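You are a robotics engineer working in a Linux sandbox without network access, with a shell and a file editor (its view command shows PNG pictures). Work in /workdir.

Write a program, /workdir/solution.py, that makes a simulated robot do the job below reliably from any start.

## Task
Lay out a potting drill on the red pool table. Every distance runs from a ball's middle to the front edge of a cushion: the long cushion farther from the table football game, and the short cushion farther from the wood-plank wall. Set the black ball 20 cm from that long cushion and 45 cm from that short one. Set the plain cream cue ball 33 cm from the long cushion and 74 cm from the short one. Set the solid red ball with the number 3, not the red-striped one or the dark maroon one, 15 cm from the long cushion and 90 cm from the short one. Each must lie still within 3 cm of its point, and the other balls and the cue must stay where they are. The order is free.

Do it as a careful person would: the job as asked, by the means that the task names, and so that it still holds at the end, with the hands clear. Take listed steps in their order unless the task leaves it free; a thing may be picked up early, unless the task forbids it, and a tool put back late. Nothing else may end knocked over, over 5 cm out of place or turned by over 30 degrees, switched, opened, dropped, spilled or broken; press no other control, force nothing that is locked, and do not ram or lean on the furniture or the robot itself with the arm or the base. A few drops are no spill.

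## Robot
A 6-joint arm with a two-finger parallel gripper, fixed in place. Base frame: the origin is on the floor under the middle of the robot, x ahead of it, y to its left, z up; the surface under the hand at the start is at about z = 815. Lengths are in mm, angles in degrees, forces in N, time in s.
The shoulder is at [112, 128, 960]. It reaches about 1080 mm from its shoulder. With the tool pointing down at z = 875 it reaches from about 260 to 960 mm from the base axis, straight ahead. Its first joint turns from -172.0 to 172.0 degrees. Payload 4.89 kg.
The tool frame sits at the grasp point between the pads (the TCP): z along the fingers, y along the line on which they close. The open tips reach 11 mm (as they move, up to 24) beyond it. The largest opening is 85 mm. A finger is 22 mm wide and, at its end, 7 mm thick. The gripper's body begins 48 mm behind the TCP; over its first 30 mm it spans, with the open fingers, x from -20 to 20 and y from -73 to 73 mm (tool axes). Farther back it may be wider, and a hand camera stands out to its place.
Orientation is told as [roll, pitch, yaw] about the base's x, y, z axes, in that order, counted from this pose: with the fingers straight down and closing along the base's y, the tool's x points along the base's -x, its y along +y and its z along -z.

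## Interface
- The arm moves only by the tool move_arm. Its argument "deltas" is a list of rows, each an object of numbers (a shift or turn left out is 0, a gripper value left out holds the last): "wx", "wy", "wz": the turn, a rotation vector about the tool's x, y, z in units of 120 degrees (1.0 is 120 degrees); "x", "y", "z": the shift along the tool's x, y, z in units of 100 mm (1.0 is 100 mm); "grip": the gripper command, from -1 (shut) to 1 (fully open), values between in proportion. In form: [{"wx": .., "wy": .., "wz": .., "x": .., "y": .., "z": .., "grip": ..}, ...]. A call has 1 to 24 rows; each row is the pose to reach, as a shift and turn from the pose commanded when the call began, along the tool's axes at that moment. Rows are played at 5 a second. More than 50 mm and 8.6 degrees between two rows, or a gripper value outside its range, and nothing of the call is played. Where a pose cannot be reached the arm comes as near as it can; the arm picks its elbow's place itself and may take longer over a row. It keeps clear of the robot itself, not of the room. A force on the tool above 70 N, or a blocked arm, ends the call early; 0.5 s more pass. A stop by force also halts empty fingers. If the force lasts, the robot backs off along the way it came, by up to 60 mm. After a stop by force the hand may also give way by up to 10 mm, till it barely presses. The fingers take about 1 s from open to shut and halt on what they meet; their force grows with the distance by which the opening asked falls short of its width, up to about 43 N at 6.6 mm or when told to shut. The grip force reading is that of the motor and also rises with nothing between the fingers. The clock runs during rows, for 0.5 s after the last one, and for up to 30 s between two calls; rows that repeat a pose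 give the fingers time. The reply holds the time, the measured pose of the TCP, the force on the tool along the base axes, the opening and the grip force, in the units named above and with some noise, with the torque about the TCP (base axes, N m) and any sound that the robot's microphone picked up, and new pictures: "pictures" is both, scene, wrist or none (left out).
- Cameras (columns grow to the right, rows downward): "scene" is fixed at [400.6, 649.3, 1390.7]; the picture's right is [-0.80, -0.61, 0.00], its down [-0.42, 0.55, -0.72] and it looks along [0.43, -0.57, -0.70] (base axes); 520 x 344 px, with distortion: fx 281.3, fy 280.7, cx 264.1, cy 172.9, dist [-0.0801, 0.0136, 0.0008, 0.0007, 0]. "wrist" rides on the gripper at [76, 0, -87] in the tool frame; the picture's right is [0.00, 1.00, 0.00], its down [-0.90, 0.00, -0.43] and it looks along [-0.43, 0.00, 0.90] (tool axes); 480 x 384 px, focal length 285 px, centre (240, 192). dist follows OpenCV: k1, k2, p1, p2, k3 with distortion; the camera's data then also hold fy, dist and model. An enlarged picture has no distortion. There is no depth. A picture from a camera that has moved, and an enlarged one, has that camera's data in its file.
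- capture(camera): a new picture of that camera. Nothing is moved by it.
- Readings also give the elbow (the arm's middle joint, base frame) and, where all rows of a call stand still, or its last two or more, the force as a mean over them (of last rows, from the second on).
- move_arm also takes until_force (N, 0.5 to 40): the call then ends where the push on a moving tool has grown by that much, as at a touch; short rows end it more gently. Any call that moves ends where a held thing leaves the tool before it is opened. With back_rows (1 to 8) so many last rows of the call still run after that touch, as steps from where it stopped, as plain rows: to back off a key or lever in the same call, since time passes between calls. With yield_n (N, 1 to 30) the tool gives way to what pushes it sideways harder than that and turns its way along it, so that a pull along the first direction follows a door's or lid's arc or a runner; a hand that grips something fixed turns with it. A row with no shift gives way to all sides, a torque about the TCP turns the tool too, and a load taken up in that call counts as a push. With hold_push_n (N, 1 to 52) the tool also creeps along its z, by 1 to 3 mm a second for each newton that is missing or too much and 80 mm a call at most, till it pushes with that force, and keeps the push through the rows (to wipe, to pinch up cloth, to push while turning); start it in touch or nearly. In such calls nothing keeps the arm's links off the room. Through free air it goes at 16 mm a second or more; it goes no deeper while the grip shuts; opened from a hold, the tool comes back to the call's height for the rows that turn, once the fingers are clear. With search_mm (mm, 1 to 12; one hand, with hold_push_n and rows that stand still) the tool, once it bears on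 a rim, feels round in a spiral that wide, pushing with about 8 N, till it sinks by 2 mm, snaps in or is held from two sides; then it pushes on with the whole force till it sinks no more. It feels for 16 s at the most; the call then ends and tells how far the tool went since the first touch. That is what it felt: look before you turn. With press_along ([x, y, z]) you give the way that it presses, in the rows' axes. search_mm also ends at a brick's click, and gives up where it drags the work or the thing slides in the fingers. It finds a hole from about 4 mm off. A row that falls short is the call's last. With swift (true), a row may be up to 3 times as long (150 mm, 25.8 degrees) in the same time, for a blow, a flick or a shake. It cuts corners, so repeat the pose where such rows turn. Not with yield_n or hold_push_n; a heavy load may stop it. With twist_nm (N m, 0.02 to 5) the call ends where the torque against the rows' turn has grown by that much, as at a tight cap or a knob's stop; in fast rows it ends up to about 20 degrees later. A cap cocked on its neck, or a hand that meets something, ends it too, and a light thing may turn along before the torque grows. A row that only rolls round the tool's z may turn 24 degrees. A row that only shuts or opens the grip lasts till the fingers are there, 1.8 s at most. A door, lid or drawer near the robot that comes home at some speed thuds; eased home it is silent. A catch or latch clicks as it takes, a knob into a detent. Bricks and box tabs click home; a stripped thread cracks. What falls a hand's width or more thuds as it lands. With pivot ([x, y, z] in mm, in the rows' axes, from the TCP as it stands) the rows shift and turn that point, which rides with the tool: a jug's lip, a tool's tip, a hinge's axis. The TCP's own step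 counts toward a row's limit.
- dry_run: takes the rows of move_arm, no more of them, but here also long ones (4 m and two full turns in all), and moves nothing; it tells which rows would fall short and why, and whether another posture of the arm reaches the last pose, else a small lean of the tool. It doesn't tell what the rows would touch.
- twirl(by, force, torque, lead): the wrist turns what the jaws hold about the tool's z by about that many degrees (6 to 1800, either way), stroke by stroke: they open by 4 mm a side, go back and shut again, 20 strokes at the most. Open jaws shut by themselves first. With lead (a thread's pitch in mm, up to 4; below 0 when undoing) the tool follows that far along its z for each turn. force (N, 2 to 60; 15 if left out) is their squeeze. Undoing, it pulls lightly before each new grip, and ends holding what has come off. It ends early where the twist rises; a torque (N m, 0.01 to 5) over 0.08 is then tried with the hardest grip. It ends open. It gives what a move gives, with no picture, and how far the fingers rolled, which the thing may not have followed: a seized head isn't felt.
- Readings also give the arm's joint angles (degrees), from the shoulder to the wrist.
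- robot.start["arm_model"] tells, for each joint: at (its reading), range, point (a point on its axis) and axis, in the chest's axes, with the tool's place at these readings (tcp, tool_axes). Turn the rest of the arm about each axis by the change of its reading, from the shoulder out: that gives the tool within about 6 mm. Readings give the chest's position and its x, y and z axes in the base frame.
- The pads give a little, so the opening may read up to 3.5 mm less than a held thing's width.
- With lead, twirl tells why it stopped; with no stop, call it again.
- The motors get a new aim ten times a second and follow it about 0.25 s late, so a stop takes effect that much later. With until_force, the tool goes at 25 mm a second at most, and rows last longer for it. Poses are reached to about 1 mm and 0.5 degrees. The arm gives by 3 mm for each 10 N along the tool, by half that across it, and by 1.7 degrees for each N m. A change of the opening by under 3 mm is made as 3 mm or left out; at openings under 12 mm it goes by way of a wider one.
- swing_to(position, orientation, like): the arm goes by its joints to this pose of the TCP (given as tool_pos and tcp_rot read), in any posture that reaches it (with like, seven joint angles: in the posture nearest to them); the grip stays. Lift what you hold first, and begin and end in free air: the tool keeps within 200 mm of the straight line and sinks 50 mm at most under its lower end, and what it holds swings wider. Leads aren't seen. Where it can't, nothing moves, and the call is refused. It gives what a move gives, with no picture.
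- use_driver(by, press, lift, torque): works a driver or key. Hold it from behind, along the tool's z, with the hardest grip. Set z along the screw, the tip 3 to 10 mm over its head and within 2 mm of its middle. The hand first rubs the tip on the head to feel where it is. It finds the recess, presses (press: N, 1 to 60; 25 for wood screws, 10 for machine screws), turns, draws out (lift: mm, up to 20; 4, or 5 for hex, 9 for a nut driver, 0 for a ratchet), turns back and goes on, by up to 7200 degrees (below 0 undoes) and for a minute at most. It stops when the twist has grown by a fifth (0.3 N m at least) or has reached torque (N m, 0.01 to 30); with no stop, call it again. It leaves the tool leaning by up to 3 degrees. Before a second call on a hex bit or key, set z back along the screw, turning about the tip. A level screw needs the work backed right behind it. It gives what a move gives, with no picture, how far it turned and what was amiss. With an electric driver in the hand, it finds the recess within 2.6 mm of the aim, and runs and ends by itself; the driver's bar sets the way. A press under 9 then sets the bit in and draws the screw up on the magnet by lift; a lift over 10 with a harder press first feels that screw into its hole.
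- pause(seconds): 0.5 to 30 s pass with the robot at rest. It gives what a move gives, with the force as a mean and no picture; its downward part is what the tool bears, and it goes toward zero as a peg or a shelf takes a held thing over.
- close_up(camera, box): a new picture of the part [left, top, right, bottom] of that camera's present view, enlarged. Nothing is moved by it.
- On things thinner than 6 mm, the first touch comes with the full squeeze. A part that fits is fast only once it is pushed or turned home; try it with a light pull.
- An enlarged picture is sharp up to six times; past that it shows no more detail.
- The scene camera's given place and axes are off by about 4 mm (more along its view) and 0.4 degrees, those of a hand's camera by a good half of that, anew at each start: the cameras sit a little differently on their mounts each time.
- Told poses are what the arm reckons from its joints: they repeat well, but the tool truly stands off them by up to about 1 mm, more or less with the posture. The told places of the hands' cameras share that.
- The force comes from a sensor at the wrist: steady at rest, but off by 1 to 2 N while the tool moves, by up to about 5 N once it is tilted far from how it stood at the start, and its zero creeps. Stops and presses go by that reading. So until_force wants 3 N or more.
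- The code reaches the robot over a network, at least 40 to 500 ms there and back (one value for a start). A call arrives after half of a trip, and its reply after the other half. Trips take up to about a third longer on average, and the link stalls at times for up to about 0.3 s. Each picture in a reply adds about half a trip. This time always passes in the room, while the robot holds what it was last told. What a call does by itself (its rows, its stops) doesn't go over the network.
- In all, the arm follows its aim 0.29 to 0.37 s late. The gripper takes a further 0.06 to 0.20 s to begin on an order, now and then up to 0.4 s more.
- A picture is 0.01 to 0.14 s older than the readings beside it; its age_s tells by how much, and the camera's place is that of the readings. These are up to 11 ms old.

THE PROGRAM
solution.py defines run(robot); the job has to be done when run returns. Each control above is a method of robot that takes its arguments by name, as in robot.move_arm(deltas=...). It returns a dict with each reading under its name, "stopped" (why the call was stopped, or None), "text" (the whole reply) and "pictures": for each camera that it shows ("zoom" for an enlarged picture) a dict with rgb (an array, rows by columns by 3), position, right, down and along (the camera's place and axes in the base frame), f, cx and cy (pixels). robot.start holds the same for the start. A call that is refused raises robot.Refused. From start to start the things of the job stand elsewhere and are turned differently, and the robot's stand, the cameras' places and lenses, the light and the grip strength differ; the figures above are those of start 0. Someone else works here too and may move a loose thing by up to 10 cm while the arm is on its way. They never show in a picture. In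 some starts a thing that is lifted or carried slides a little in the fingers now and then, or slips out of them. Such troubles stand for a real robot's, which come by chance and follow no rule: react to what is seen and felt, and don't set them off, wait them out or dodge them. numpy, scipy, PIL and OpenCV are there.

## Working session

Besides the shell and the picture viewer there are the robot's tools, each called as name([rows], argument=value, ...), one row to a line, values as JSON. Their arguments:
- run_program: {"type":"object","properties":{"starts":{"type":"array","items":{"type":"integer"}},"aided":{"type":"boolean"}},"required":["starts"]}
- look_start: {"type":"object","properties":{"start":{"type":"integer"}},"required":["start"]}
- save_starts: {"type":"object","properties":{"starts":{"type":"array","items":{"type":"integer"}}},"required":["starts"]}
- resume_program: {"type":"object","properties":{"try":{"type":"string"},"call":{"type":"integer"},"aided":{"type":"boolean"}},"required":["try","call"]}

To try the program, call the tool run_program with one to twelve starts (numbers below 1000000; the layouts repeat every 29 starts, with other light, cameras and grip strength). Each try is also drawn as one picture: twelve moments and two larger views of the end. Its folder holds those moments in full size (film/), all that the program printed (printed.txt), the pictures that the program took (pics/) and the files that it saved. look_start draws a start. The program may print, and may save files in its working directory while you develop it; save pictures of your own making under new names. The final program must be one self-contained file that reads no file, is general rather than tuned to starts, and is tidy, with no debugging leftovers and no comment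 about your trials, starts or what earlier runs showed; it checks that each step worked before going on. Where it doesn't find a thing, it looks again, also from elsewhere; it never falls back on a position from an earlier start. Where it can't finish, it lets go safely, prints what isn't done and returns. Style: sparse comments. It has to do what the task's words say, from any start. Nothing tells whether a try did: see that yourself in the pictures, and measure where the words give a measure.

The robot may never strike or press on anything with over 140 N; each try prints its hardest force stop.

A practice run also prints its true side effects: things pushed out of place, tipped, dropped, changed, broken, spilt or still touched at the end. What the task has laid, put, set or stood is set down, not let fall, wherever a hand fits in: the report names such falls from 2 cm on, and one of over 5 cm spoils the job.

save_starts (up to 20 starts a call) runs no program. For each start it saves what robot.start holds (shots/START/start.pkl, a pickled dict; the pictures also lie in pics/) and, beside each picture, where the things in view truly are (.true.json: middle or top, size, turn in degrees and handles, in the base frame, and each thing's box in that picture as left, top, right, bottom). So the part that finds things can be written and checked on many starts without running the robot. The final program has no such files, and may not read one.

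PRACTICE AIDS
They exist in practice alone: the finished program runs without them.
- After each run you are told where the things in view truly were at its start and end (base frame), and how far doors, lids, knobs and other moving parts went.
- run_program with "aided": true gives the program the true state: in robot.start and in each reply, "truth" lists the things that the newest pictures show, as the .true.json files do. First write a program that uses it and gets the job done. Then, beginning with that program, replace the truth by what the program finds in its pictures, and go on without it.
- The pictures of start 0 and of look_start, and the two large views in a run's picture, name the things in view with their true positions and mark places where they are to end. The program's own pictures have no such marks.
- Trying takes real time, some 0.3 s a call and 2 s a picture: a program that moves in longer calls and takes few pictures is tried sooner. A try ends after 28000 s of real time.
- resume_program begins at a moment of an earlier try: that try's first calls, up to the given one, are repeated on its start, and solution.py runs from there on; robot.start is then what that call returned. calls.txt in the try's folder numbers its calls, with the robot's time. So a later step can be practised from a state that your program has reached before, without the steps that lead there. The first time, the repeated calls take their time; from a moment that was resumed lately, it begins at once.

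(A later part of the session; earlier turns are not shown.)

View /workdir/my/scenes2.png

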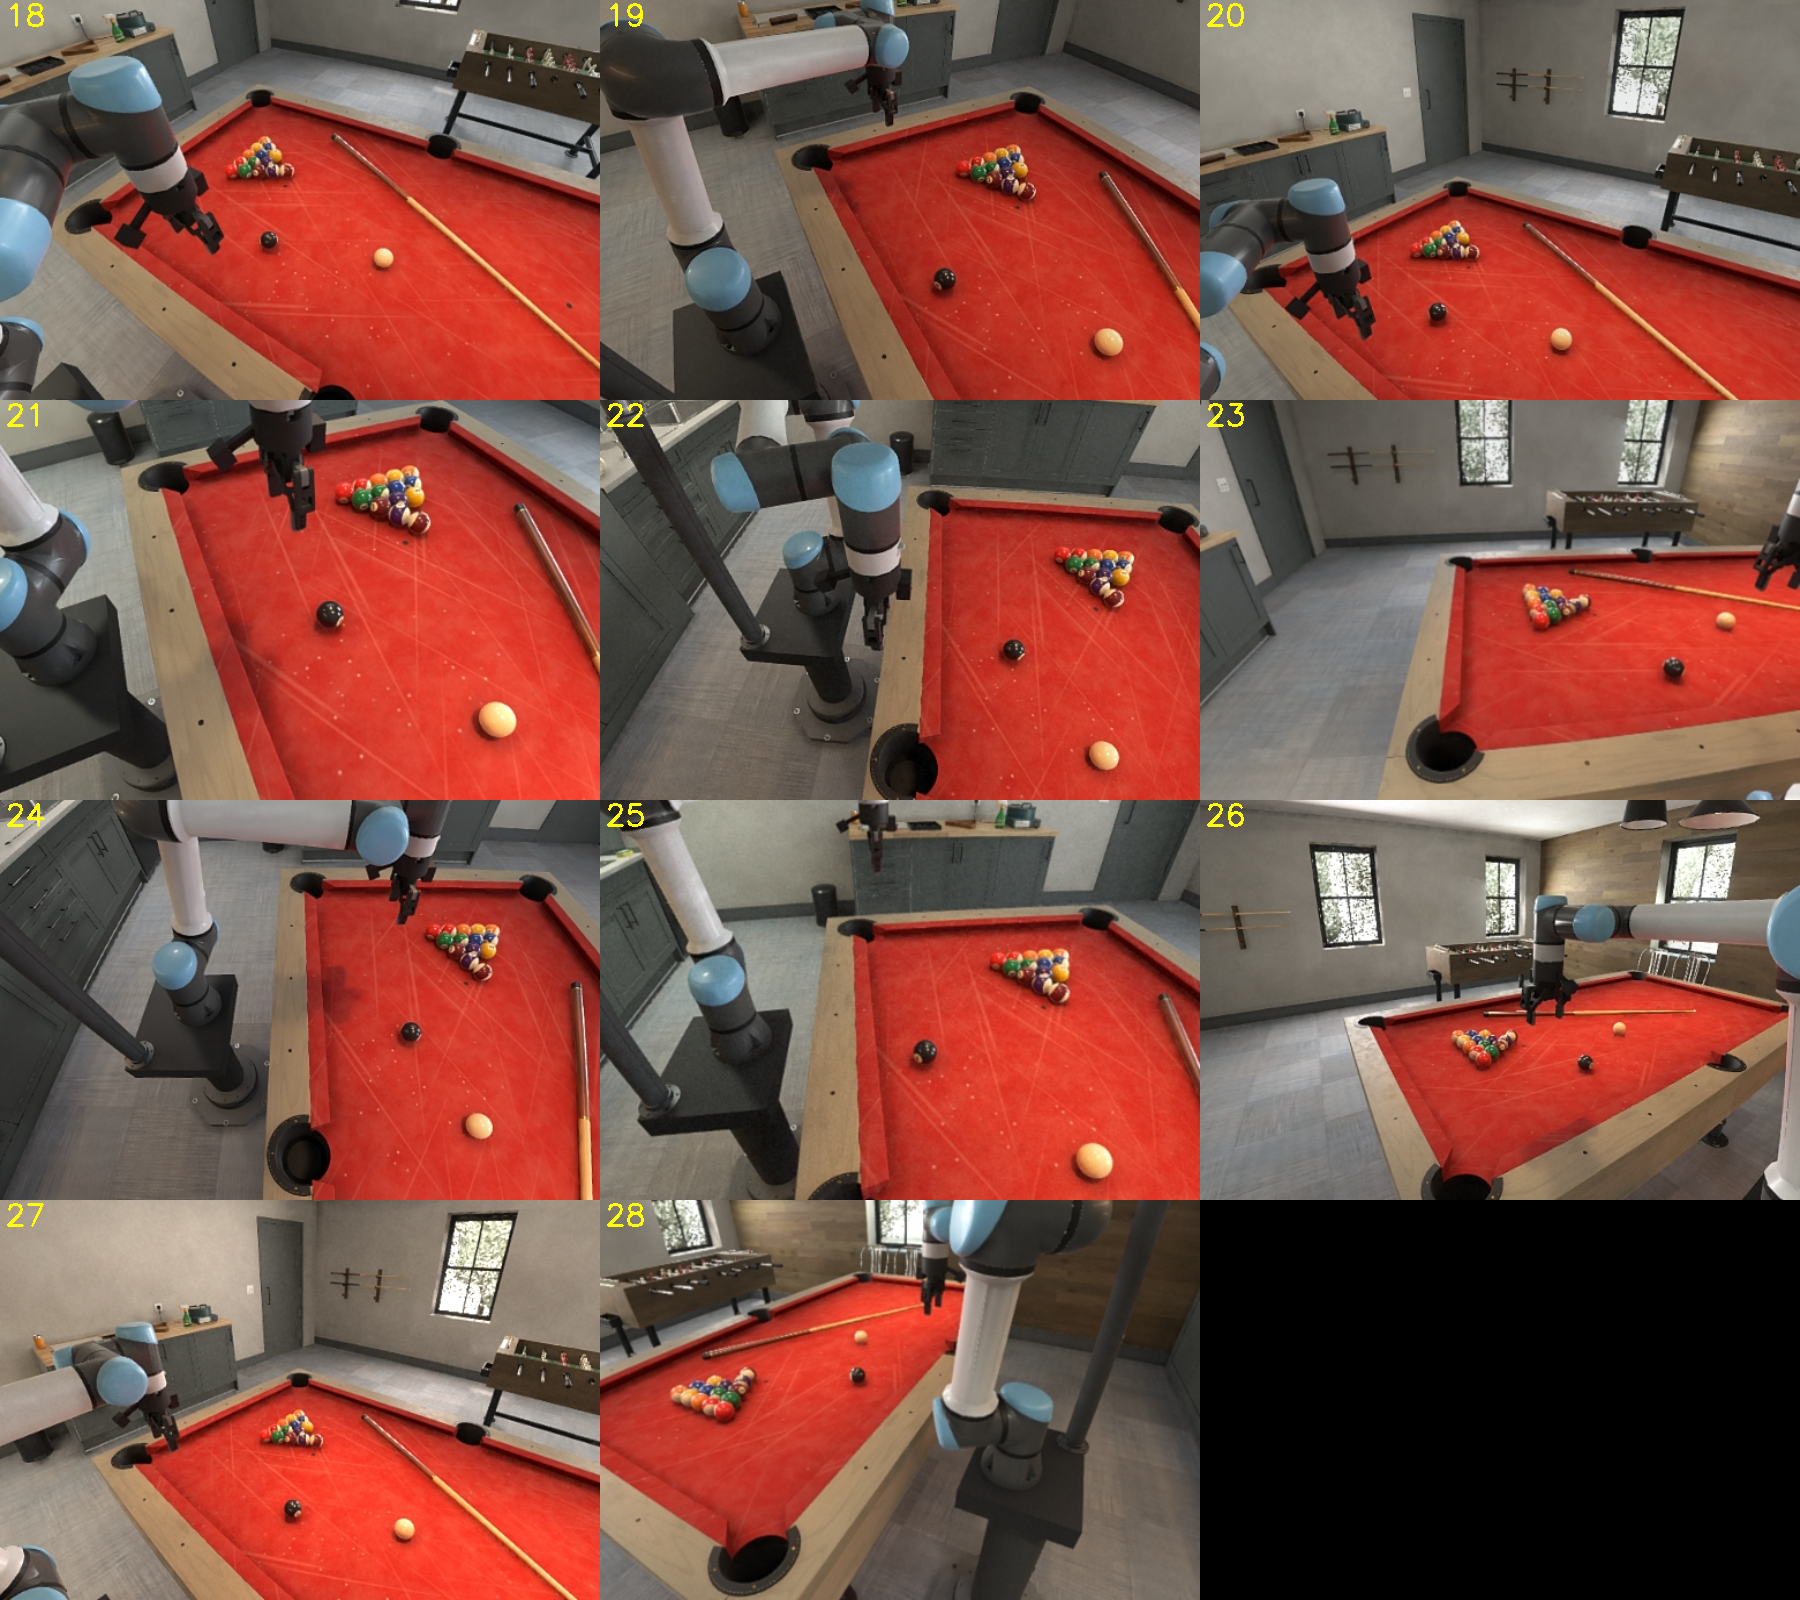

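View /workdir/my/wrists.png

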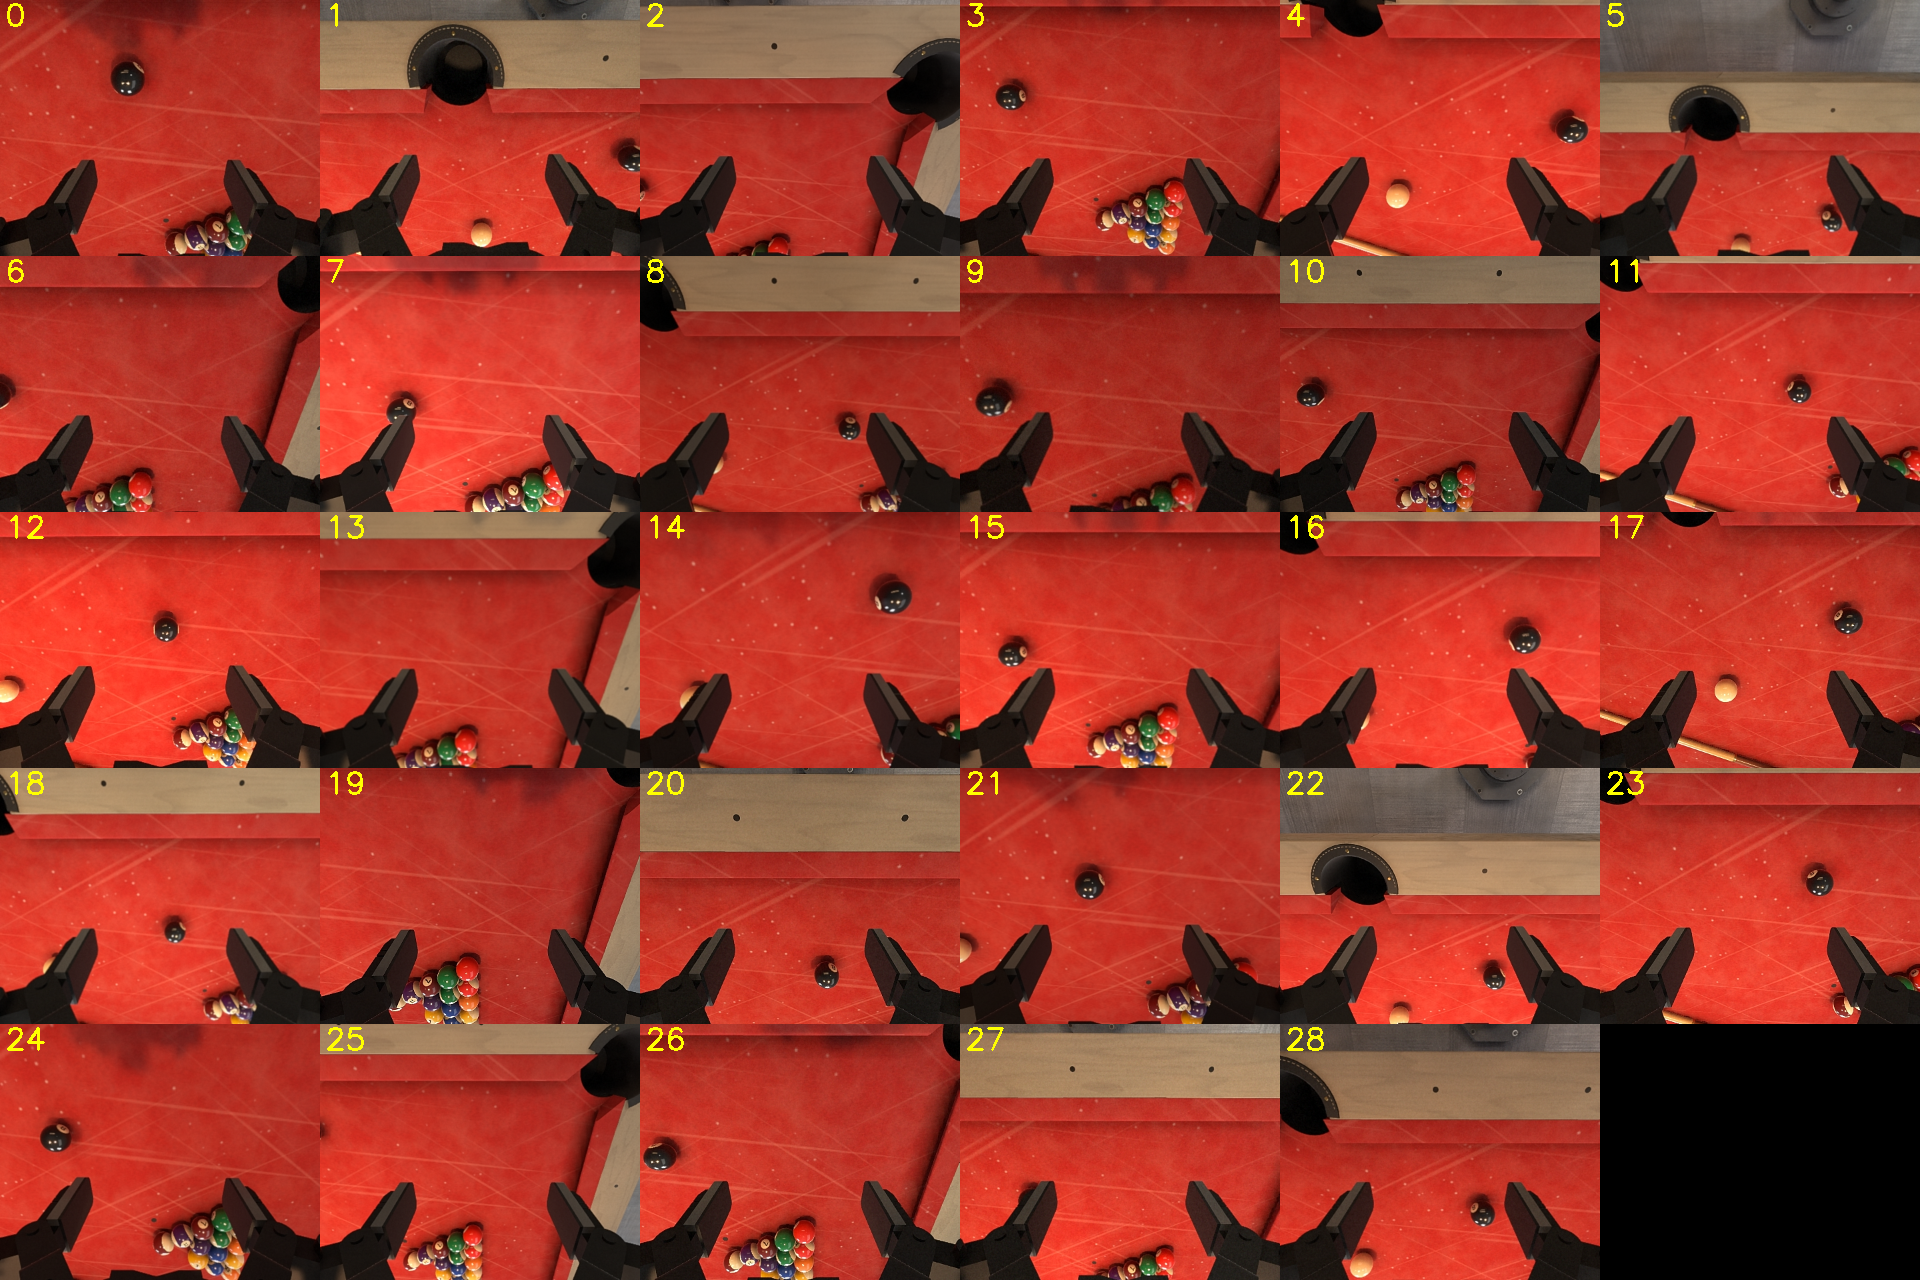

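```bash
cd /workdir; cat > solution.py <<'EOF'
import pickle
import numpy as np
from scipy.spatial.transform import Rotation as Rot

DOWN = np.diag([-1.0, 1.0, -1.0])
log = []

def frame(yaw=0.0, lean=0.0, toward=0.0):
    ax = np.array([np.sin(np.radians(toward)), -np.cos(np.radians(toward)), 0])
    return (Rot.from_rotvec(ax * np.radians(lean)) * Rot.from_euler('z', yaw, degrees=True)).as_matrix() @ DOWN

class Arm:
    def __init__(s, robot):
        s.robot = robot; s.last = robot.start
    def pose(s):
        return np.array(s.last['tool_pos']), Rot.from_euler('xyz', s.last['tcp_rot'], degrees=True).as_matrix() @ DOWN
    def go(s, p, R=None, step=40, grip=None, hold=1, **kw):
        p0, R0 = s.pose()
        R = R0 if R is None else R
        d = R0.T @ (np.array(p) - p0); w = Rot.from_matrix(R0.T @ R).as_rotvec(degrees=True)
        n = int(max(1, np.ceil(np.linalg.norm(d) / step), np.ceil(np.linalg.norm(w) / 8)))
        if n + hold > 24:
            s.go((p0 + p) / 2, R0 @ Rot.from_rotvec(w / 2, degrees=True).as_matrix(), step, grip, 0)
            return s.go(p, R, step, grip, hold, **kw)
        rows = []
        for t in list(np.arange(1, n + 1) / n) + [1] * hold:
            r = dict(zip(('x', 'y', 'z', 'wx', 'wy', 'wz'), map(float, np.r_[d * t / 100, w * t / 120])))
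            if grip is not None: r['grip'] = grip
            rows.append(r)
        s.last = s.robot.move_arm(deltas=rows, **kw)
        print('GO', np.round(p, 1), '->', s.last['text'].replace('\n', ' | '))
        return s.last

def keep(name, r):
    log.append((name, r)); pickle.dump(log, open('log.pkl', 'wb'))

def run(robot):
    a = Arm(robot)
    T = {t['name']: t for t in robot.start['truth']}
    tx, ty, _ = T['pool table']['top']
    cx, cy = tx - 497, ty + 987
    keep('start', robot.start)
    keep('corner', a.go([cx + 76, cy - 100, 1100], frame(), pictures='both'))
    keep('short', a.go([cx + 250, cy, 1050], frame(), pictures='wrist'))
    keep('short2', a.go([cx + 250, cy - 150, 1050], frame(), pictures='wrist'))
    b = np.array(T['number three ball']['centre'])
    keep('rack', a.go([b[0] - 50, b[1] - 30, 1050], frame(0, 10, 0), pictures='wrist'))
    keep('rackzoom', robot.close_up(camera='wrist', box=[140, 60, 380, 252]))
    keep('rack2', a.go(b + [0, 0, 100], frame(-30, 10, 10), pictures='wrist'))
    keep('rack2zoom', robot.close_up(camera='wrist', box=[160, 80, 320, 208]))
    keep('rack3', a.go(b + [0, 0, 55], frame(-30, 10, 10), pictures='wrist'))
    keep('rack4', a.go(b + [0, 0, 0], frame(-30, 10, 10), step=10, pictures='both'))
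    p, R = a.pose()
    for w in (70, 65, 61, 57, 53):
        a.go(p, R, grip=w / 42.5 - 1, hold=2)
    keep('shut', a.go(p, R, grip=-1, hold=3, pictures='wrist'))
    keep('lift', a.go(p + [-20, 12, 18], R, step=6, pictures='wrist'))
    a.go(p + [-150, 30, 18], R, step=20)
    a.go([cx + 320, cy - 500, 862], frame(), step=20)
    keep('carry', a.go([cx + 150, cy - 900, 862], frame(), step=20, pictures='both'))
    a.go([cx + 150, cy - 900, 838], frame(), step=2, until_force=4)
    print(robot.pause(seconds=0.5)['text'])
    p, R = a.pose()
    for w in (54, 57, 60, 63, 70, 85):
        a.go(p, R, grip=w / 42.5 - 1, hold=1)
    keep('open', a.go(p, R, pictures='wrist'))
    keep('up', a.go(p + [0, 0, 100], R, step=20, pictures='both'))
    keep('long', a.go([cx + 76, cy - 750, 1050], frame(), pictures='wrist'))
    keep('long2', a.go([cx + 76, cy - 450, 1050], frame(), pictures='wrist'))
    keep('long3', a.go([cx - 40, cy - 450, 1050], frame(), pictures='wrist'))
    print(robot.dry_run(deltas=[dict(x=-8.0)]))
    print(robot.dry_run(deltas=[dict(x=-1.0)]))
EOF
```

```text
(no output)
```

run_program(starts=[0], aided=true)

```text
start 0: the program ran to its end; ended at 60 s after 34 calls; force stops 0; side effects: none; picture: runs/004_start0/film.png
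truly, at the start (base frame, mm): number eight ball middle [533.0, -108.0, 844.0], turned -135.0 degrees; pool table top [905.0, -534.0, 815.0], turned 180.0 degrees; cue ball middle [770.0, -490.0, 844.0], turned 180.0 degrees; number three ball middle [845.0, 185.0, 844.0], turned -133.0 degrees; number six ball middle [873.0, 136.0, 844.0], turned -68.0 degrees; number seven ball middle [902.0, 86.0, 844.0], turned -44.0 degrees
truly, at the end (base frame, mm): number eight ball middle [533.0, -108.0, 844.0], turned -135.0 degrees; pool table top [905.0, -534.0, 815.0], turned 180.0 degrees; cue ball middle [770.0, -490.0, 844.0], turned 180.0 degrees; number three ball middle [557.0, -446.0, 844.0], turned -77.0 degrees
 1.0, 0.0], [0.0, 0.0, 1.0]]
GO [ 484.    3. 1050.] -> clock: 58.5 | tool_pos: [484.2, 2.9, 1049.9] | tcp_rot: [0.2, -0.2, 0.0] | wrist_force: [0.0, -0.2, 0.5] | torque: [0.03, -0.02, 0.01] | grip_width: 85.1 | finger_force: 0.0 | joint angles: [-18.2, -11.0, 0.0, 113.6, 102.8, 89.8, -18.1] | elbow: [-15.0, 31.9, 1377.2] | joints allow a turn about the tool's z of: [190.0, -150.0] | chest position: [0.1, 0.2, 960.1] | chest axes: [[1.0, 0.0001, 0.0], [-0.0001, 1.0, 0.0], [0.0, 0.0, 1.0]]
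GO [ 368.    3. 1050.] -> clock: 60.1 | tool_pos: [368.4, 3.0, 1049.9] | tcp_rot: [0.0, -0.1, 0.0] | wrist_force: [0.0, 0.2, 0.6] | torque: [-0.01, -0.01, 0.01] | grip_width: 85.1 | finger_force: 0.1 | joint angles: [-25.2, -30.1, 0.0, 125.3, 95.4, 90.0, -25.2] | elbow: [-129.9, 97.0, 1328.1] | joints allow a turn about the tool's z of: [200.0, -150.0] | chest position: [0.1, 0.2, 960.1] | chest axes: [[1.0, 0.0, 0.0], [0.0, 1.0, 0.0], [0.0, 0.0, 1.0]]
{'stopped': None, 'text': 'would fall short: row 1 (row 1: joint 3 at its end (1 is at the shoulder); short by 250.0 mm and 0.0 degrees; no clear posture reaches the last pose from here)', 'would fall short': 'row 1 (row 1: joint 3 at its end (1 is at the shoulder); short by 250.0 mm and 0.0 degrees; no clear posture reaches the last pose from here)', 'truth': [{'name': 'number eight ball', 'centre': [533.0, -108.0, 844.0], 'size': [57.0, 57.0, 57.0], 'yaw': -135.0, 'tilt': 0, 'foot_top_z': [815.0, 872.0]}, {'name': 'pool table', 'top': [905.0, -534.0, 815.0], 'size': [970.0, 1960.0], 'yaw': 180.0}, {'name': 'cue ball', 'centre': [770.0, -490.0, 844.0], 'size': [57.0, 57.0, 57.0], 'yaw': 180.0, 'tilt': 0, 'foot_top_z': [815.0, 872.0]}, {'name': 'number three ball', 'centre': [557.0, -446.0, 844.0], 'size': [57.0, 57.0, 57.0], 'yaw': -77.0, 'tilt': 86, 'foot_top_z': [808.0, 879.0]}], 'pictures': {}}
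{'stopped': None, 'text': 'every row is in reach', 'every row is in reach': '', 'truth': [{'name': 'number eight ball', 'centre': [533.0, -108.0, 844.0], 'size': [57.0, 57.0, 57.0], 'yaw': -135.0, 'tilt': 0, 'foot_top_z': [815.0, 872.0]}, {'name': 'pool table', 'top': [905.0, -534.0, 815.0], 'size': [970.0, 1960.0], 'yaw': 180.0}, {'name': 'cue ball', 'centre': [770.0, -490.0, 844.0], 'size': [57.0, 57.0, 57.0], 'yaw': 180.0, 'tilt': 0, 'foot_top_z': [815.0, 872.0]}, {'name': 'number three ball', 'centre': [557.0, -446.0, 844.0], 'size': [57.0, 57.0, 57.0], 'yaw': -77.0, 'tilt': 86, 'foot_top_z': [808.0, 879.0]}], 'pictures': {}}
```

```bash
cd /workdir; ls runs/004_start0 runs/004_start0/*/; cut -c1-330 runs/004_start0/printed.txt | sed 's/joint angles.*//'; cat runs/004_start0/calls.txt | cut -c1-150 | head -40
```

```text
runs/004_start0:
calls.txt
film
film.png
log.pkl
pics
printed.txt
solution.py

runs/004_start0/film/:
00_0s.png
01_3s.png
02_9s.png
03_15s.png
04_21s.png
05_29s.png
06_38s.png
07_43s.png
08_49s.png
09_54s.png
10_60s.png
11_60s.png

runs/004_start0/pics/:
000_scene.json
000_scene.png
000_wrist.json
000_wrist.png
001_scene.json
001_scene.png
001_wrist.json
001_wrist.png
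002_wrist.json
002_wrist.png
003_wrist.json
003_wrist.png
004_wrist.json
004_wrist.png
006_zoom.json
006_zoom.png
007_wrist.json
007_wrist.png
008_zoom.json
008_zoom.png
009_wrist.json
009_wrist.png
010_scene.json
010_scene.png
010_wrist.json
010_wrist.png
017_wrist.json
017_wrist.png
018_wrist.json
018_wrist.png
022_scene.json
022_scene.png
022_wrist.json
022_wrist.png
033_wrist.json
033_wrist.png
034_scene.json
034_scene.png
034_wrist.json
034_wrist.png
035_wrist.json
035_wrist.png
036_wrist.json
036_wrist.png
037_wrist.json
037_wrist.png
GO [ 484.  353. 1100.] -> clock: 3.1 | tool_pos: [483.7, 353.3, 1099.4] | tcp_rot: [0.0, -0.1, -0.1] | wrist_force: [-0.3, -0.2, 0.2] | torque: [0.04, -0.06, 0.01] | grip_width: 85.1 | finger_force: 0.0 | 
GO [ 658.  453. 1050.] -> clock: 5.4 | tool_pos: [657.2, 453.1, 1049.9] | tcp_rot: [0.0, -0.1, -0.1] | wrist_force: [-0.3, 0.1, 0.3] | torque: [-0.01, -0.07, 0.01] | grip_width: 85.1 | finger_force: 0.0 | 
GO [ 658.  303. 1050.] -> clock: 7.2 | tool_pos: [659.4, 302.5, 1049.8] | tcp_rot: [0.0, 0.2, 0.0] | wrist_force: [0.0, 0.1, 0.6] | torque: [-0.02, -0.01, 0.01] | grip_width: 85.1 | finger_force: 0.1 | 
GO [ 795.  155. 1050.] -> clock: 9.4 | tool_pos: [795.7, 155.4, 1050.5] | tcp_rot: [0.0, -9.9, 0.3] | wrist_force: [0.1, 0.7, 0.6] | torque: [-0.11, 0.01, 0.01] | grip_width: 85.1 | finger_force: 0.1 | 
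GO [845. 185. 944.] -> clock: 11.4 | tool_pos: [845.4, 185.2, 944.0] | tcp_rot: [6.5, -7.6, -30.3] | wrist_force: [0.1, 1.2, 0.5] | torque: [-0.18, 0.04, 0.0] | grip_width: 85.1 | finger_force: 0.1 | 
GO [845. 185. 899.] -> clock: 12.9 | tool_pos: [844.6, 185.0, 899.3] | tcp_rot: [6.5, -7.7, -30.8] | wrist_force: [-0.3, 0.5, 0.4] | torque: [-0.07, -0.03, 0.01] | grip_width: 85.1 | finger_force: 0.1 | 
GO [845. 185. 844.] -> clock: 15.2 | tool_pos: [844.9, 185.0, 844.2] | tcp_rot: [6.5, -7.7, -30.3] | wrist_force: [0.1, 0.5, 0.5] | torque: [-0.07, 0.02, 0.01] | grip_width: 85.1 | finger_force: 0.1 | 
GO [844.9 185.  844.2] -> clock: 17.1 | tool_pos: [844.8, 185.0, 844.3] | tcp_rot: [6.5, -7.7, -30.3] | wrist_force: [0.1, 0.3, 0.9] | mean force: [0.08, 0.62, 0.79] | torque: [-0.04, 0.02, 0.01] | grip_width: 70.5 | finger_force: 0.1 | 
GO [844.9 185.  844.2] -> clock: 18.7 | tool_pos: [844.8, 185.0, 844.3] | tcp_rot: [6.5, -7.7, -30.3] | wrist_force: [0.1, 0.8, 0.8] | mean force: [0.07, 0.63, 0.79] | torque: [-0.11, 0.03, -0.01] | grip_width: 65.2 | finger_force: 0.2 | 
GO [844.9 185.  844.2] -> clock: 20.1 | tool_pos: [844.8, 184.9, 843.3] | tcp_rot: [6.5, -7.7, -30.3] | wrist_force: [0.4, 0.2, 0.5] | mean force: [0.23, 0.37, 0.55] | torque: [-0.03, 0.06, 0.01] | grip_width: 61.2 | finger_force: 0.1 | 
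GO [844.9 185.  844.2] -> clock: 21.4 | tool_pos: [845.7, 185.8, 844.4] | tcp_rot: [6.5, -7.7, -30.3] | wrist_force: [0.2, 0.7, 0.7] | mean force: [0.2, 0.48, 0.55] | torque: [-0.12, 0.04, -0.01] | grip_width: 57.2 | finger_force: 0.1 | 
GO [844.9 185.  844.2] -> clock: 22.8 | tool_pos: [845.0, 184.0, 844.4] | tcp_rot: [6.5, -7.7, -30.3] | wrist_force: [-0.3, 0.6, 0.3] | mean force: [-0.21, 0.96, 0.58] | torque: [-0.08, -0.01, 0.0] | grip_width: 56.8 | finger_force: 17.5 | 
GO [844.9 185.  844.2] -> clock: 24.4 | tool_pos: [844.1, 184.8, 844.3] | tcp_rot: [6.5, -7.7, -30.3] | wrist_force: [0.2, 0.9, 0.6] | mean force: [0.24, 0.72, 0.67] | torque: [-0.16, 0.02, -0.02] | grip_width: 56.8 | finger_force: 41.3 | 
GO [824.9 197.  862.2] -> clock: 26.4 | tool_pos: [825.5, 197.7, 862.0] | tcp_rot: [6.5, -7.6, -30.3] | wrist_force: [0.2, 0.4, -1.3] | torque: [-0.06, 0.02, 0.01] | grip_width: 56.8 | finger_force: 40.8 | 
GO [694.9 215.  862.2] -> clock: 28.8 | tool_pos: [695.1, 215.2, 861.8] | tcp_rot: [6.5, -7.7, -30.3] | wrist_force: [-0.1, 0.5, -1.2] | torque: [-0.09, -0.02, 0.02] | grip_width: 56.8 | finger_force: 40.9 | 
GO [728. -47. 862.] -> clock: 32.6 | tool_pos: [728.3, -47.5, 863.3] | tcp_rot: [-0.2, -0.1, 0.0] | wrist_force: [-0.3, 0.6, -1.5] | torque: [-0.1, -0.05, 0.0] | grip_width: 56.8 | finger_force: 41.1 | 
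GO [ 558. -447.  862.] -> clock: 37.9 | tool_pos: [557.7, -447.4, 860.9] | tcp_rot: [-0.1, 0.0, 0.0] | wrist_force: [-0.1, 0.6, -1.4] | torque: [-0.1, -0.02, 0.02] | grip_width: 56.8 | finger_force: 41.7 | 
GO [ 558. -447.  838.] -> clock: 40.9 | tool_pos: [557.6, -447.1, 844.3] | tcp_rot: [-0.1, 0.0, 0.0] | wrist_force: [-0.5, 0.0, 0.7] | torque: [-0.04, -0.11, 0.02] | grip_width: 56.8 | finger_force: 41.0 | 
clock: 42.0
tool_pos: [557.6, -447.1, 844.3]
tcp_rot: [-0.1, 0.0, 0.0]
wrist_force: [-0.3, -0.2, 1.0]
mean force: [-0.44, 0.01, 0.61]
torque: [0.0, -0.06, 0.01]
grip_width: 56.8
finger_force: 41.3

elbow: [206.0, -184.9, 1313.9]
chest position: [0.1, 0.2, 960.1]
chest axes: [[1.0, 0.0, 0.0], [0.0, 1.0, 0.0], [0.0, 0.0, 1.0]]
GO [ 557.6 -447.1  844.3] -> clock: 43.1 | tool_pos: [557.6, -447.0, 844.2] | tcp_rot: [-0.1, 0.0, 0.0] | wrist_force: [-0.5, -0.3, 0.7] | mean force: [-0.5, 0.02, 0.51] | torque: [0.01, -0.09, 0.03] | grip_width: 56.8 | finger_force: 22.5 | 
GO [ 557.6 -447.1  844.3] -> clock: 45.0 | tool_pos: [557.6, -447.0, 844.2] | tcp_rot: [-0.1, 0.0, 0.0] | wrist_force: [-0.7, 0.0, 0.7] | torque: [-0.02, -0.11, 0.03] | grip_width: 57.6 | finger_force: 0.2 | 
GO [ 557.6 -447.1  844.3] -> clock: 46.1 | tool_pos: [557.6, -447.1, 844.2] | tcp_rot: [-0.1, 0.0, 0.0] | wrist_force: [-0.5, 0.1, 0.5] | torque: [-0.03, -0.08, 0.02] | grip_width: 60.4 | finger_force: 0.0 | 
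GO [ 557.6 -447.1  844.3] -> clock: 47.3 | tool_pos: [557.6, -447.1, 844.2] | tcp_rot: [-0.1, 0.0, 0.0] | wrist_force: [-0.6, 0.1, 0.3] | torque: [-0.03, -0.09, 0.02] | grip_width: 63.6 | finger_force: 0.0 | 
GO [ 557.6 -447.1  844.3] -> clock: 48.6 | tool_pos: [557.6, -447.0, 844.2] | tcp_rot: [-0.1, 0.0, 0.0] | wrist_force: [-0.7, 0.0, 0.9] | torque: [-0.01, -0.12, 0.03] | grip_width: 70.9 | finger_force: 0.0 | 
GO [ 557.6 -447.1  844.3] -> clock: 50.4 | tool_pos: [557.6, -447.0, 844.2] | tcp_rot: [-0.1, 0.0, 0.0] | wrist_force: [-0.4, 0.1, 0.9] | torque: [-0.03, -0.07, 0.02] | grip_width: 85.1 | finger_force: 0.0 | 
GO [ 557.6 -447.1  844.3] -> clock: 51.6 | tool_pos: [557.6, -447.0, 844.2] | tcp_rot: [-0.1, 0.0, 0.0] | wrist_force: [-0.7, -0.2, 0.5] | torque: [0.0, -0.1, 0.02] | grip_width: 85.1 | finger_force: 0.1 | 
GO [ 557.6 -447.1  944.3] -> clock: 53.8 | tool_pos: [557.8, -447.3, 945.3] | tcp_rot: [0.1, 0.1, 0.0] | wrist_force: [-0.2, 0.0, 0.1] | torque: [0.0, -0.05, 0.01] | grip_width: 85.1 | finger_force: 0.1 | 
GO [ 484. -297. 1050.] -> clock: 55.9 | tool_pos: [483.5, -297.3, 1049.8] | tcp_rot: [0.0, 0.1, 0.0] | wrist_force: [0.3, 0.2, 0.0] | torque: [-0.03, 0.03, 0.03] | grip_width: 85.1 | finger_force: 0.2 | 
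GO [ 484.    3. 1050.] -> clock: 58.5 | tool_pos: [484.2, 2.9, 1049.9] | tcp_rot: [0.2, -0.2, 0.0] | wrist_force: [0.0, -0.2, 0.5] | torque: [0.03, -0.02, 0.01] | grip_width: 85.1 | finger_force: 0.0 | 
GO [ 368.    3. 1050.] -> clock: 60.1 | tool_pos: [368.4, 3.0, 1049.9] | tcp_rot: [0.0, -0.1, 0.0] | wrist_force: [0.0, 0.2, 0.6] | torque: [-0.01, -0.01, 0.01] | grip_width: 85.1 | finger_force: 0.1 | 
{'stopped': None, 'text': 'would fall short: row 1 (row 1: joint 3 at its end (1 is at the shoulder); short by 250.0 mm and 0.0 degrees; no clear posture reaches the last pose from here)', 'would fall short': 'row 1 (row 1: joint 3 at its end (1 is at the shoulder); short by 250.0 mm and 0.0 degrees; no clear posture reaches the
{'stopped': None, 'text': 'every row is in reach', 'every row is in reach': '', 'truth': [{'name': 'number eight ball', 'centre': [533.0, -108.0, 844.0], 'size': [57.0, 57.0, 57.0], 'yaw': -135.0, 'tilt': 0, 'foot_top_z': [815.0, 872.0]}, {'name': 'pool table', 'top': [905.0, -534.0, 815.0], 'size': [970.0, 1960.0], 'yaw': 180.0
1 3.1 s move_arm
2 5.4 s move_arm
3 7.2 s move_arm
4 9.4 s move_arm
5 9.6 s close_up
6 11.4 s move_arm
7 11.5 s close_up
8 12.9 s move_arm
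9 15.2 s move_arm
10 17.1 s move_arm
11 18.7 s move_arm
12 20.1 s move_arm
13 21.4 s move_arm
14 22.8 s move_arm
15 24.4 s move_arm
16 26.4 s move_arm
17 28.8 s move_arm
18 32.6 s move_arm
19 37.9 s move_arm
20 40.9 s move_arm
21 42.0 s pause
22 43.1 s move_arm
23 45.0 s move_arm
24 46.1 s move_arm
25 47.3 s move_arm
26 48.6 s move_arm
27 50.4 s move_arm
28 51.6 s move_arm
29 53.8 s move_arm
30 55.9 s move_arm
31 58.5 s move_arm
32 60.1 s move_arm
33 60.3 s dry_run
34 60.4 s dry_run
```

View /workdir/runs/004_start0/film.png

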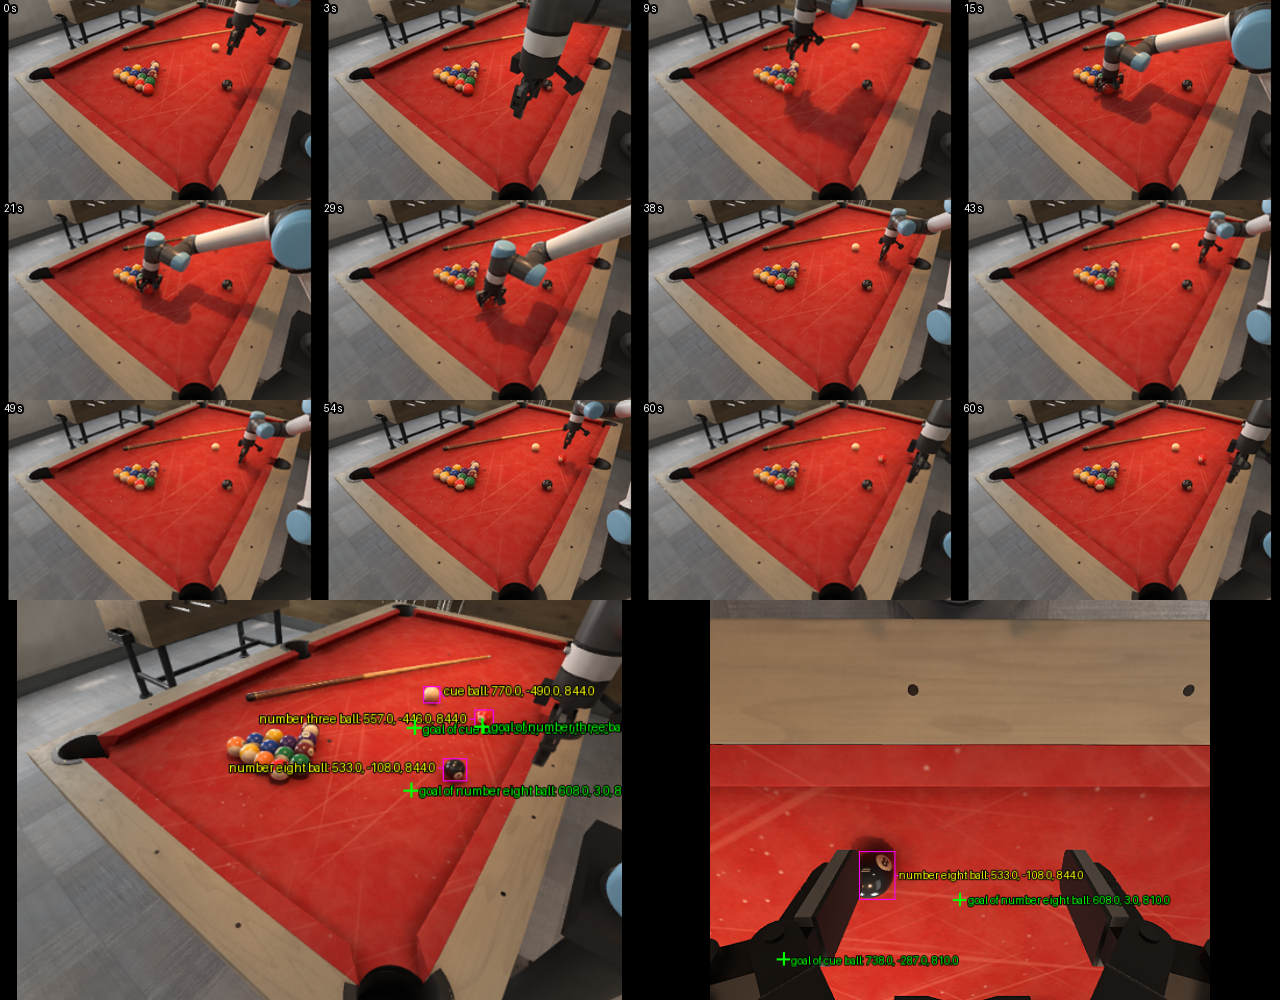

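```bash
cd /workdir; python3 -c "
import pickle,numpy as np,cv2
L=pickle.load(open('runs/004_start0/log.pkl','rb'))
ims=[]
for n,r in L:
    for c,p in r['pictures'].items():
        if c=='scene': continue
        print(n,c,p['rgb'].shape,{k:v for k,v in p.items() if k!='rgb'})
        im=cv2.resize(p['rgb'].copy(),(480,384),interpolation=cv2.INTER_AREA)
        cv2.putText(im,n,(5,25),0,0.7,(255,255,0),2)
        ims.append(im)
ims=ims[1:]
while len(ims)%4: ims.append(ims[0]*0)
M=np.vstack([np.hstack(ims[i:i+4]) for i in range(0,len(ims),4)])
cv2.imwrite(f'my/ex1.png',M[...,::-1])
"
```

```text
start wrist (384, 480, 3) {'position': array([ 474.7,  -56.3, 1158.4]), 'right': array([ 2.1e-03,  1.0e+00, -8.0e-04]), 'down': array([ 0.9013, -0.0016,  0.4331]), 'along': array([ 0.4331, -0.0017, -0.9013]), 'f': 285.1, 'cx': 240.0, 'cy': 192.0, 'age_s': 0.123}
corner wrist (384, 480, 3) {'position': array([ 407.5,  352.2, 1187.1]), 'right': array([2.1e-03, 1.0e+00, 4.0e-04]), 'down': array([ 0.9015, -0.002 ,  0.4329]), 'along': array([ 4.329e-01, -5.000e-04, -9.015e-01]), 'f': 285.1, 'cx': 240.0, 'cy': 192.0, 'age_s': 0.119}
short wrist (384, 480, 3) {'position': array([ 581. ,  452. , 1137.3]), 'right': array([1.9e-03, 1.0e+00, 6.0e-04]), 'down': array([ 0.9016, -0.002 ,  0.4326]), 'along': array([ 4.326e-01, -3.000e-04, -9.016e-01]), 'f': 285.1, 'cx': 240.0, 'cy': 192.0, 'age_s': 0.136}
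short2 wrist (384, 480, 3) {'position': array([ 583.6,  301.6, 1137.8]), 'right': array([1.3e-03, 1.0e+00, 4.0e-04]), 'down': array([ 0.9039, -0.0013,  0.4279]), 'along': array([ 4.279e-01, -3.000e-04, -9.039e-01]), 'f': 285.1, 'cx': 240.0, 'cy': 192.0, 'age_s': 0.122}
rack wrist (384, 480, 3) {'position': array([ 706.1,  154.1, 1123.8]), 'right': array([-4.5e-03,  1.0e+00, -6.0e-04]), 'down': array([0.8146, 0.004 , 0.5801]), 'along': array([ 0.5801,  0.0022, -0.8146]), 'f': 285.1, 'cx': 240.0, 'cy': 192.0, 'age_s': 0.119}
rackzoom zoom (384, 480, 3) {'position': array([ 706.1,  154.2, 1123.7]), 'right': array([-0.0047,  1.    , -0.0019]), 'down': array([0.8142, 0.005 , 0.5806]), 'along': array([ 0.5806,  0.0013, -0.8142]), 'f': 570.3, 'cx': 200.0, 'cy': 264.0, 'age_s': 0.112}
rack2 wrist (384, 480, 3) {'position': array([ 765.7,  219.6, 1019.9]), 'right': array([0.4894, 0.8648, 0.1117]), 'down': array([ 0.6979, -0.4653,  0.5445]), 'along': array([ 0.523 , -0.1885, -0.8312]), 'f': 285.1, 'cx': 240.0, 'cy': 192.0, 'age_s': 0.112}
rack2zoom zoom (384, 480, 3) {'position': array([ 765.7,  219.7, 1019.9]), 'right': array([0.4889, 0.8651, 0.1119]), 'down': array([ 0.6979, -0.465 ,  0.5447]), 'along': array([ 0.5233, -0.1882, -0.8311]), 'f': 855.4, 'cx': 240.0, 'cy': 336.0, 'age_s': 0.118}
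rack3 wrist (384, 480, 3) {'position': array([765. , 220.1, 975.5]), 'right': array([0.4962, 0.8609, 0.1127]), 'down': array([ 0.6935, -0.471 ,  0.5452]), 'along': array([ 0.5224, -0.1923, -0.8307]), 'f': 285.1, 'cx': 240.0, 'cy': 192.0, 'age_s': 0.138}
rack4 wrist (384, 480, 3) {'position': array([764.9, 219.3, 920.5]), 'right': array([0.4885, 0.8652, 0.1126]), 'down': array([ 0.6978, -0.465 ,  0.5449]), 'along': array([ 0.5239, -0.1876, -0.831 ]), 'f': 285.1, 'cx': 240.0, 'cy': 192.0, 'age_s': 0.131}
shut wrist (384, 480, 3) {'position': array([764.4, 219.2, 920.6]), 'right': array([0.4886, 0.8652, 0.1122]), 'down': array([ 0.6979, -0.4648,  0.545 ]), 'along': array([ 0.5237, -0.1881, -0.8309]), 'f': 285.1, 'cx': 240.0, 'cy': 192.0, 'age_s': 0.123}
lift wrist (384, 480, 3) {'position': array([745.6, 231.5, 938.1]), 'right': array([0.4888, 0.8652, 0.1118]), 'down': array([ 0.6981, -0.4647,  0.5447]), 'along': array([ 0.5232, -0.1881, -0.8311]), 'f': 285.1, 'cx': 240.0, 'cy': 192.0, 'age_s': 0.119}
carry wrist (384, 480, 3) {'position': array([ 481.7, -448.2,  948.3]), 'right': array([ 7.0e-04,  1.0e+00, -2.4e-03]), 'down': array([9.020e-01, 5.000e-04, 4.319e-01]), 'along': array([ 0.4319, -0.0025, -0.9019]), 'f': 285.1, 'cx': 240.0, 'cy': 192.0, 'age_s': 0.125}
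open wrist (384, 480, 3) {'position': array([ 481.4, -447.2,  931.7]), 'right': array([ 6.0e-04,  1.0e+00, -2.5e-03]), 'down': array([9.019e-01, 5.000e-04, 4.319e-01]), 'along': array([ 0.4319, -0.0025, -0.9019]), 'f': 285.1, 'cx': 240.0, 'cy': 192.0, 'age_s': 0.119}
up wrist (384, 480, 3) {'position': array([ 482.1, -448.3, 1032.6]), 'right': array([4.0e-04, 1.0e+00, 1.9e-03]), 'down': array([ 0.9032, -0.0011,  0.4291]), 'along': array([ 0.4291,  0.0016, -0.9032]), 'f': 285.1, 'cx': 240.0, 'cy': 192.0, 'age_s': 0.116}
long wrist (384, 480, 3) {'position': array([ 407.6, -298.2, 1137.8]), 'right': array([1.e-04, 1.e+00, 7.e-04]), 'down': array([ 9.028e-01, -4.000e-04,  4.300e-01]), 'along': array([ 4.300e-01,  5.000e-04, -9.028e-01]), 'f': 285.1, 'cx': 240.0, 'cy': 192.0, 'age_s': 0.119}
long2 wrist (384, 480, 3) {'position': array([ 408.1,    1.7, 1136.9]), 'right': array([0.001 , 1.    , 0.0028]), 'down': array([ 0.9005, -0.0021,  0.4348]), 'along': array([ 0.4348,  0.0021, -0.9005]), 'f': 285.1, 'cx': 240.0, 'cy': 192.0, 'age_s': 0.128}
long3 wrist (384, 480, 3) {'position': array([ 292.4,    2.2, 1137.4]), 'right': array([ 4.e-04,  1.e+00, -1.e-04]), 'down': array([ 9.013e-01, -2.000e-04,  4.331e-01]), 'along': array([ 4.331e-01, -3.000e-04, -9.013e-01]), 'f': 285.1, 'cx': 240.0, 'cy': 192.0, 'age_s': 0.125}
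```

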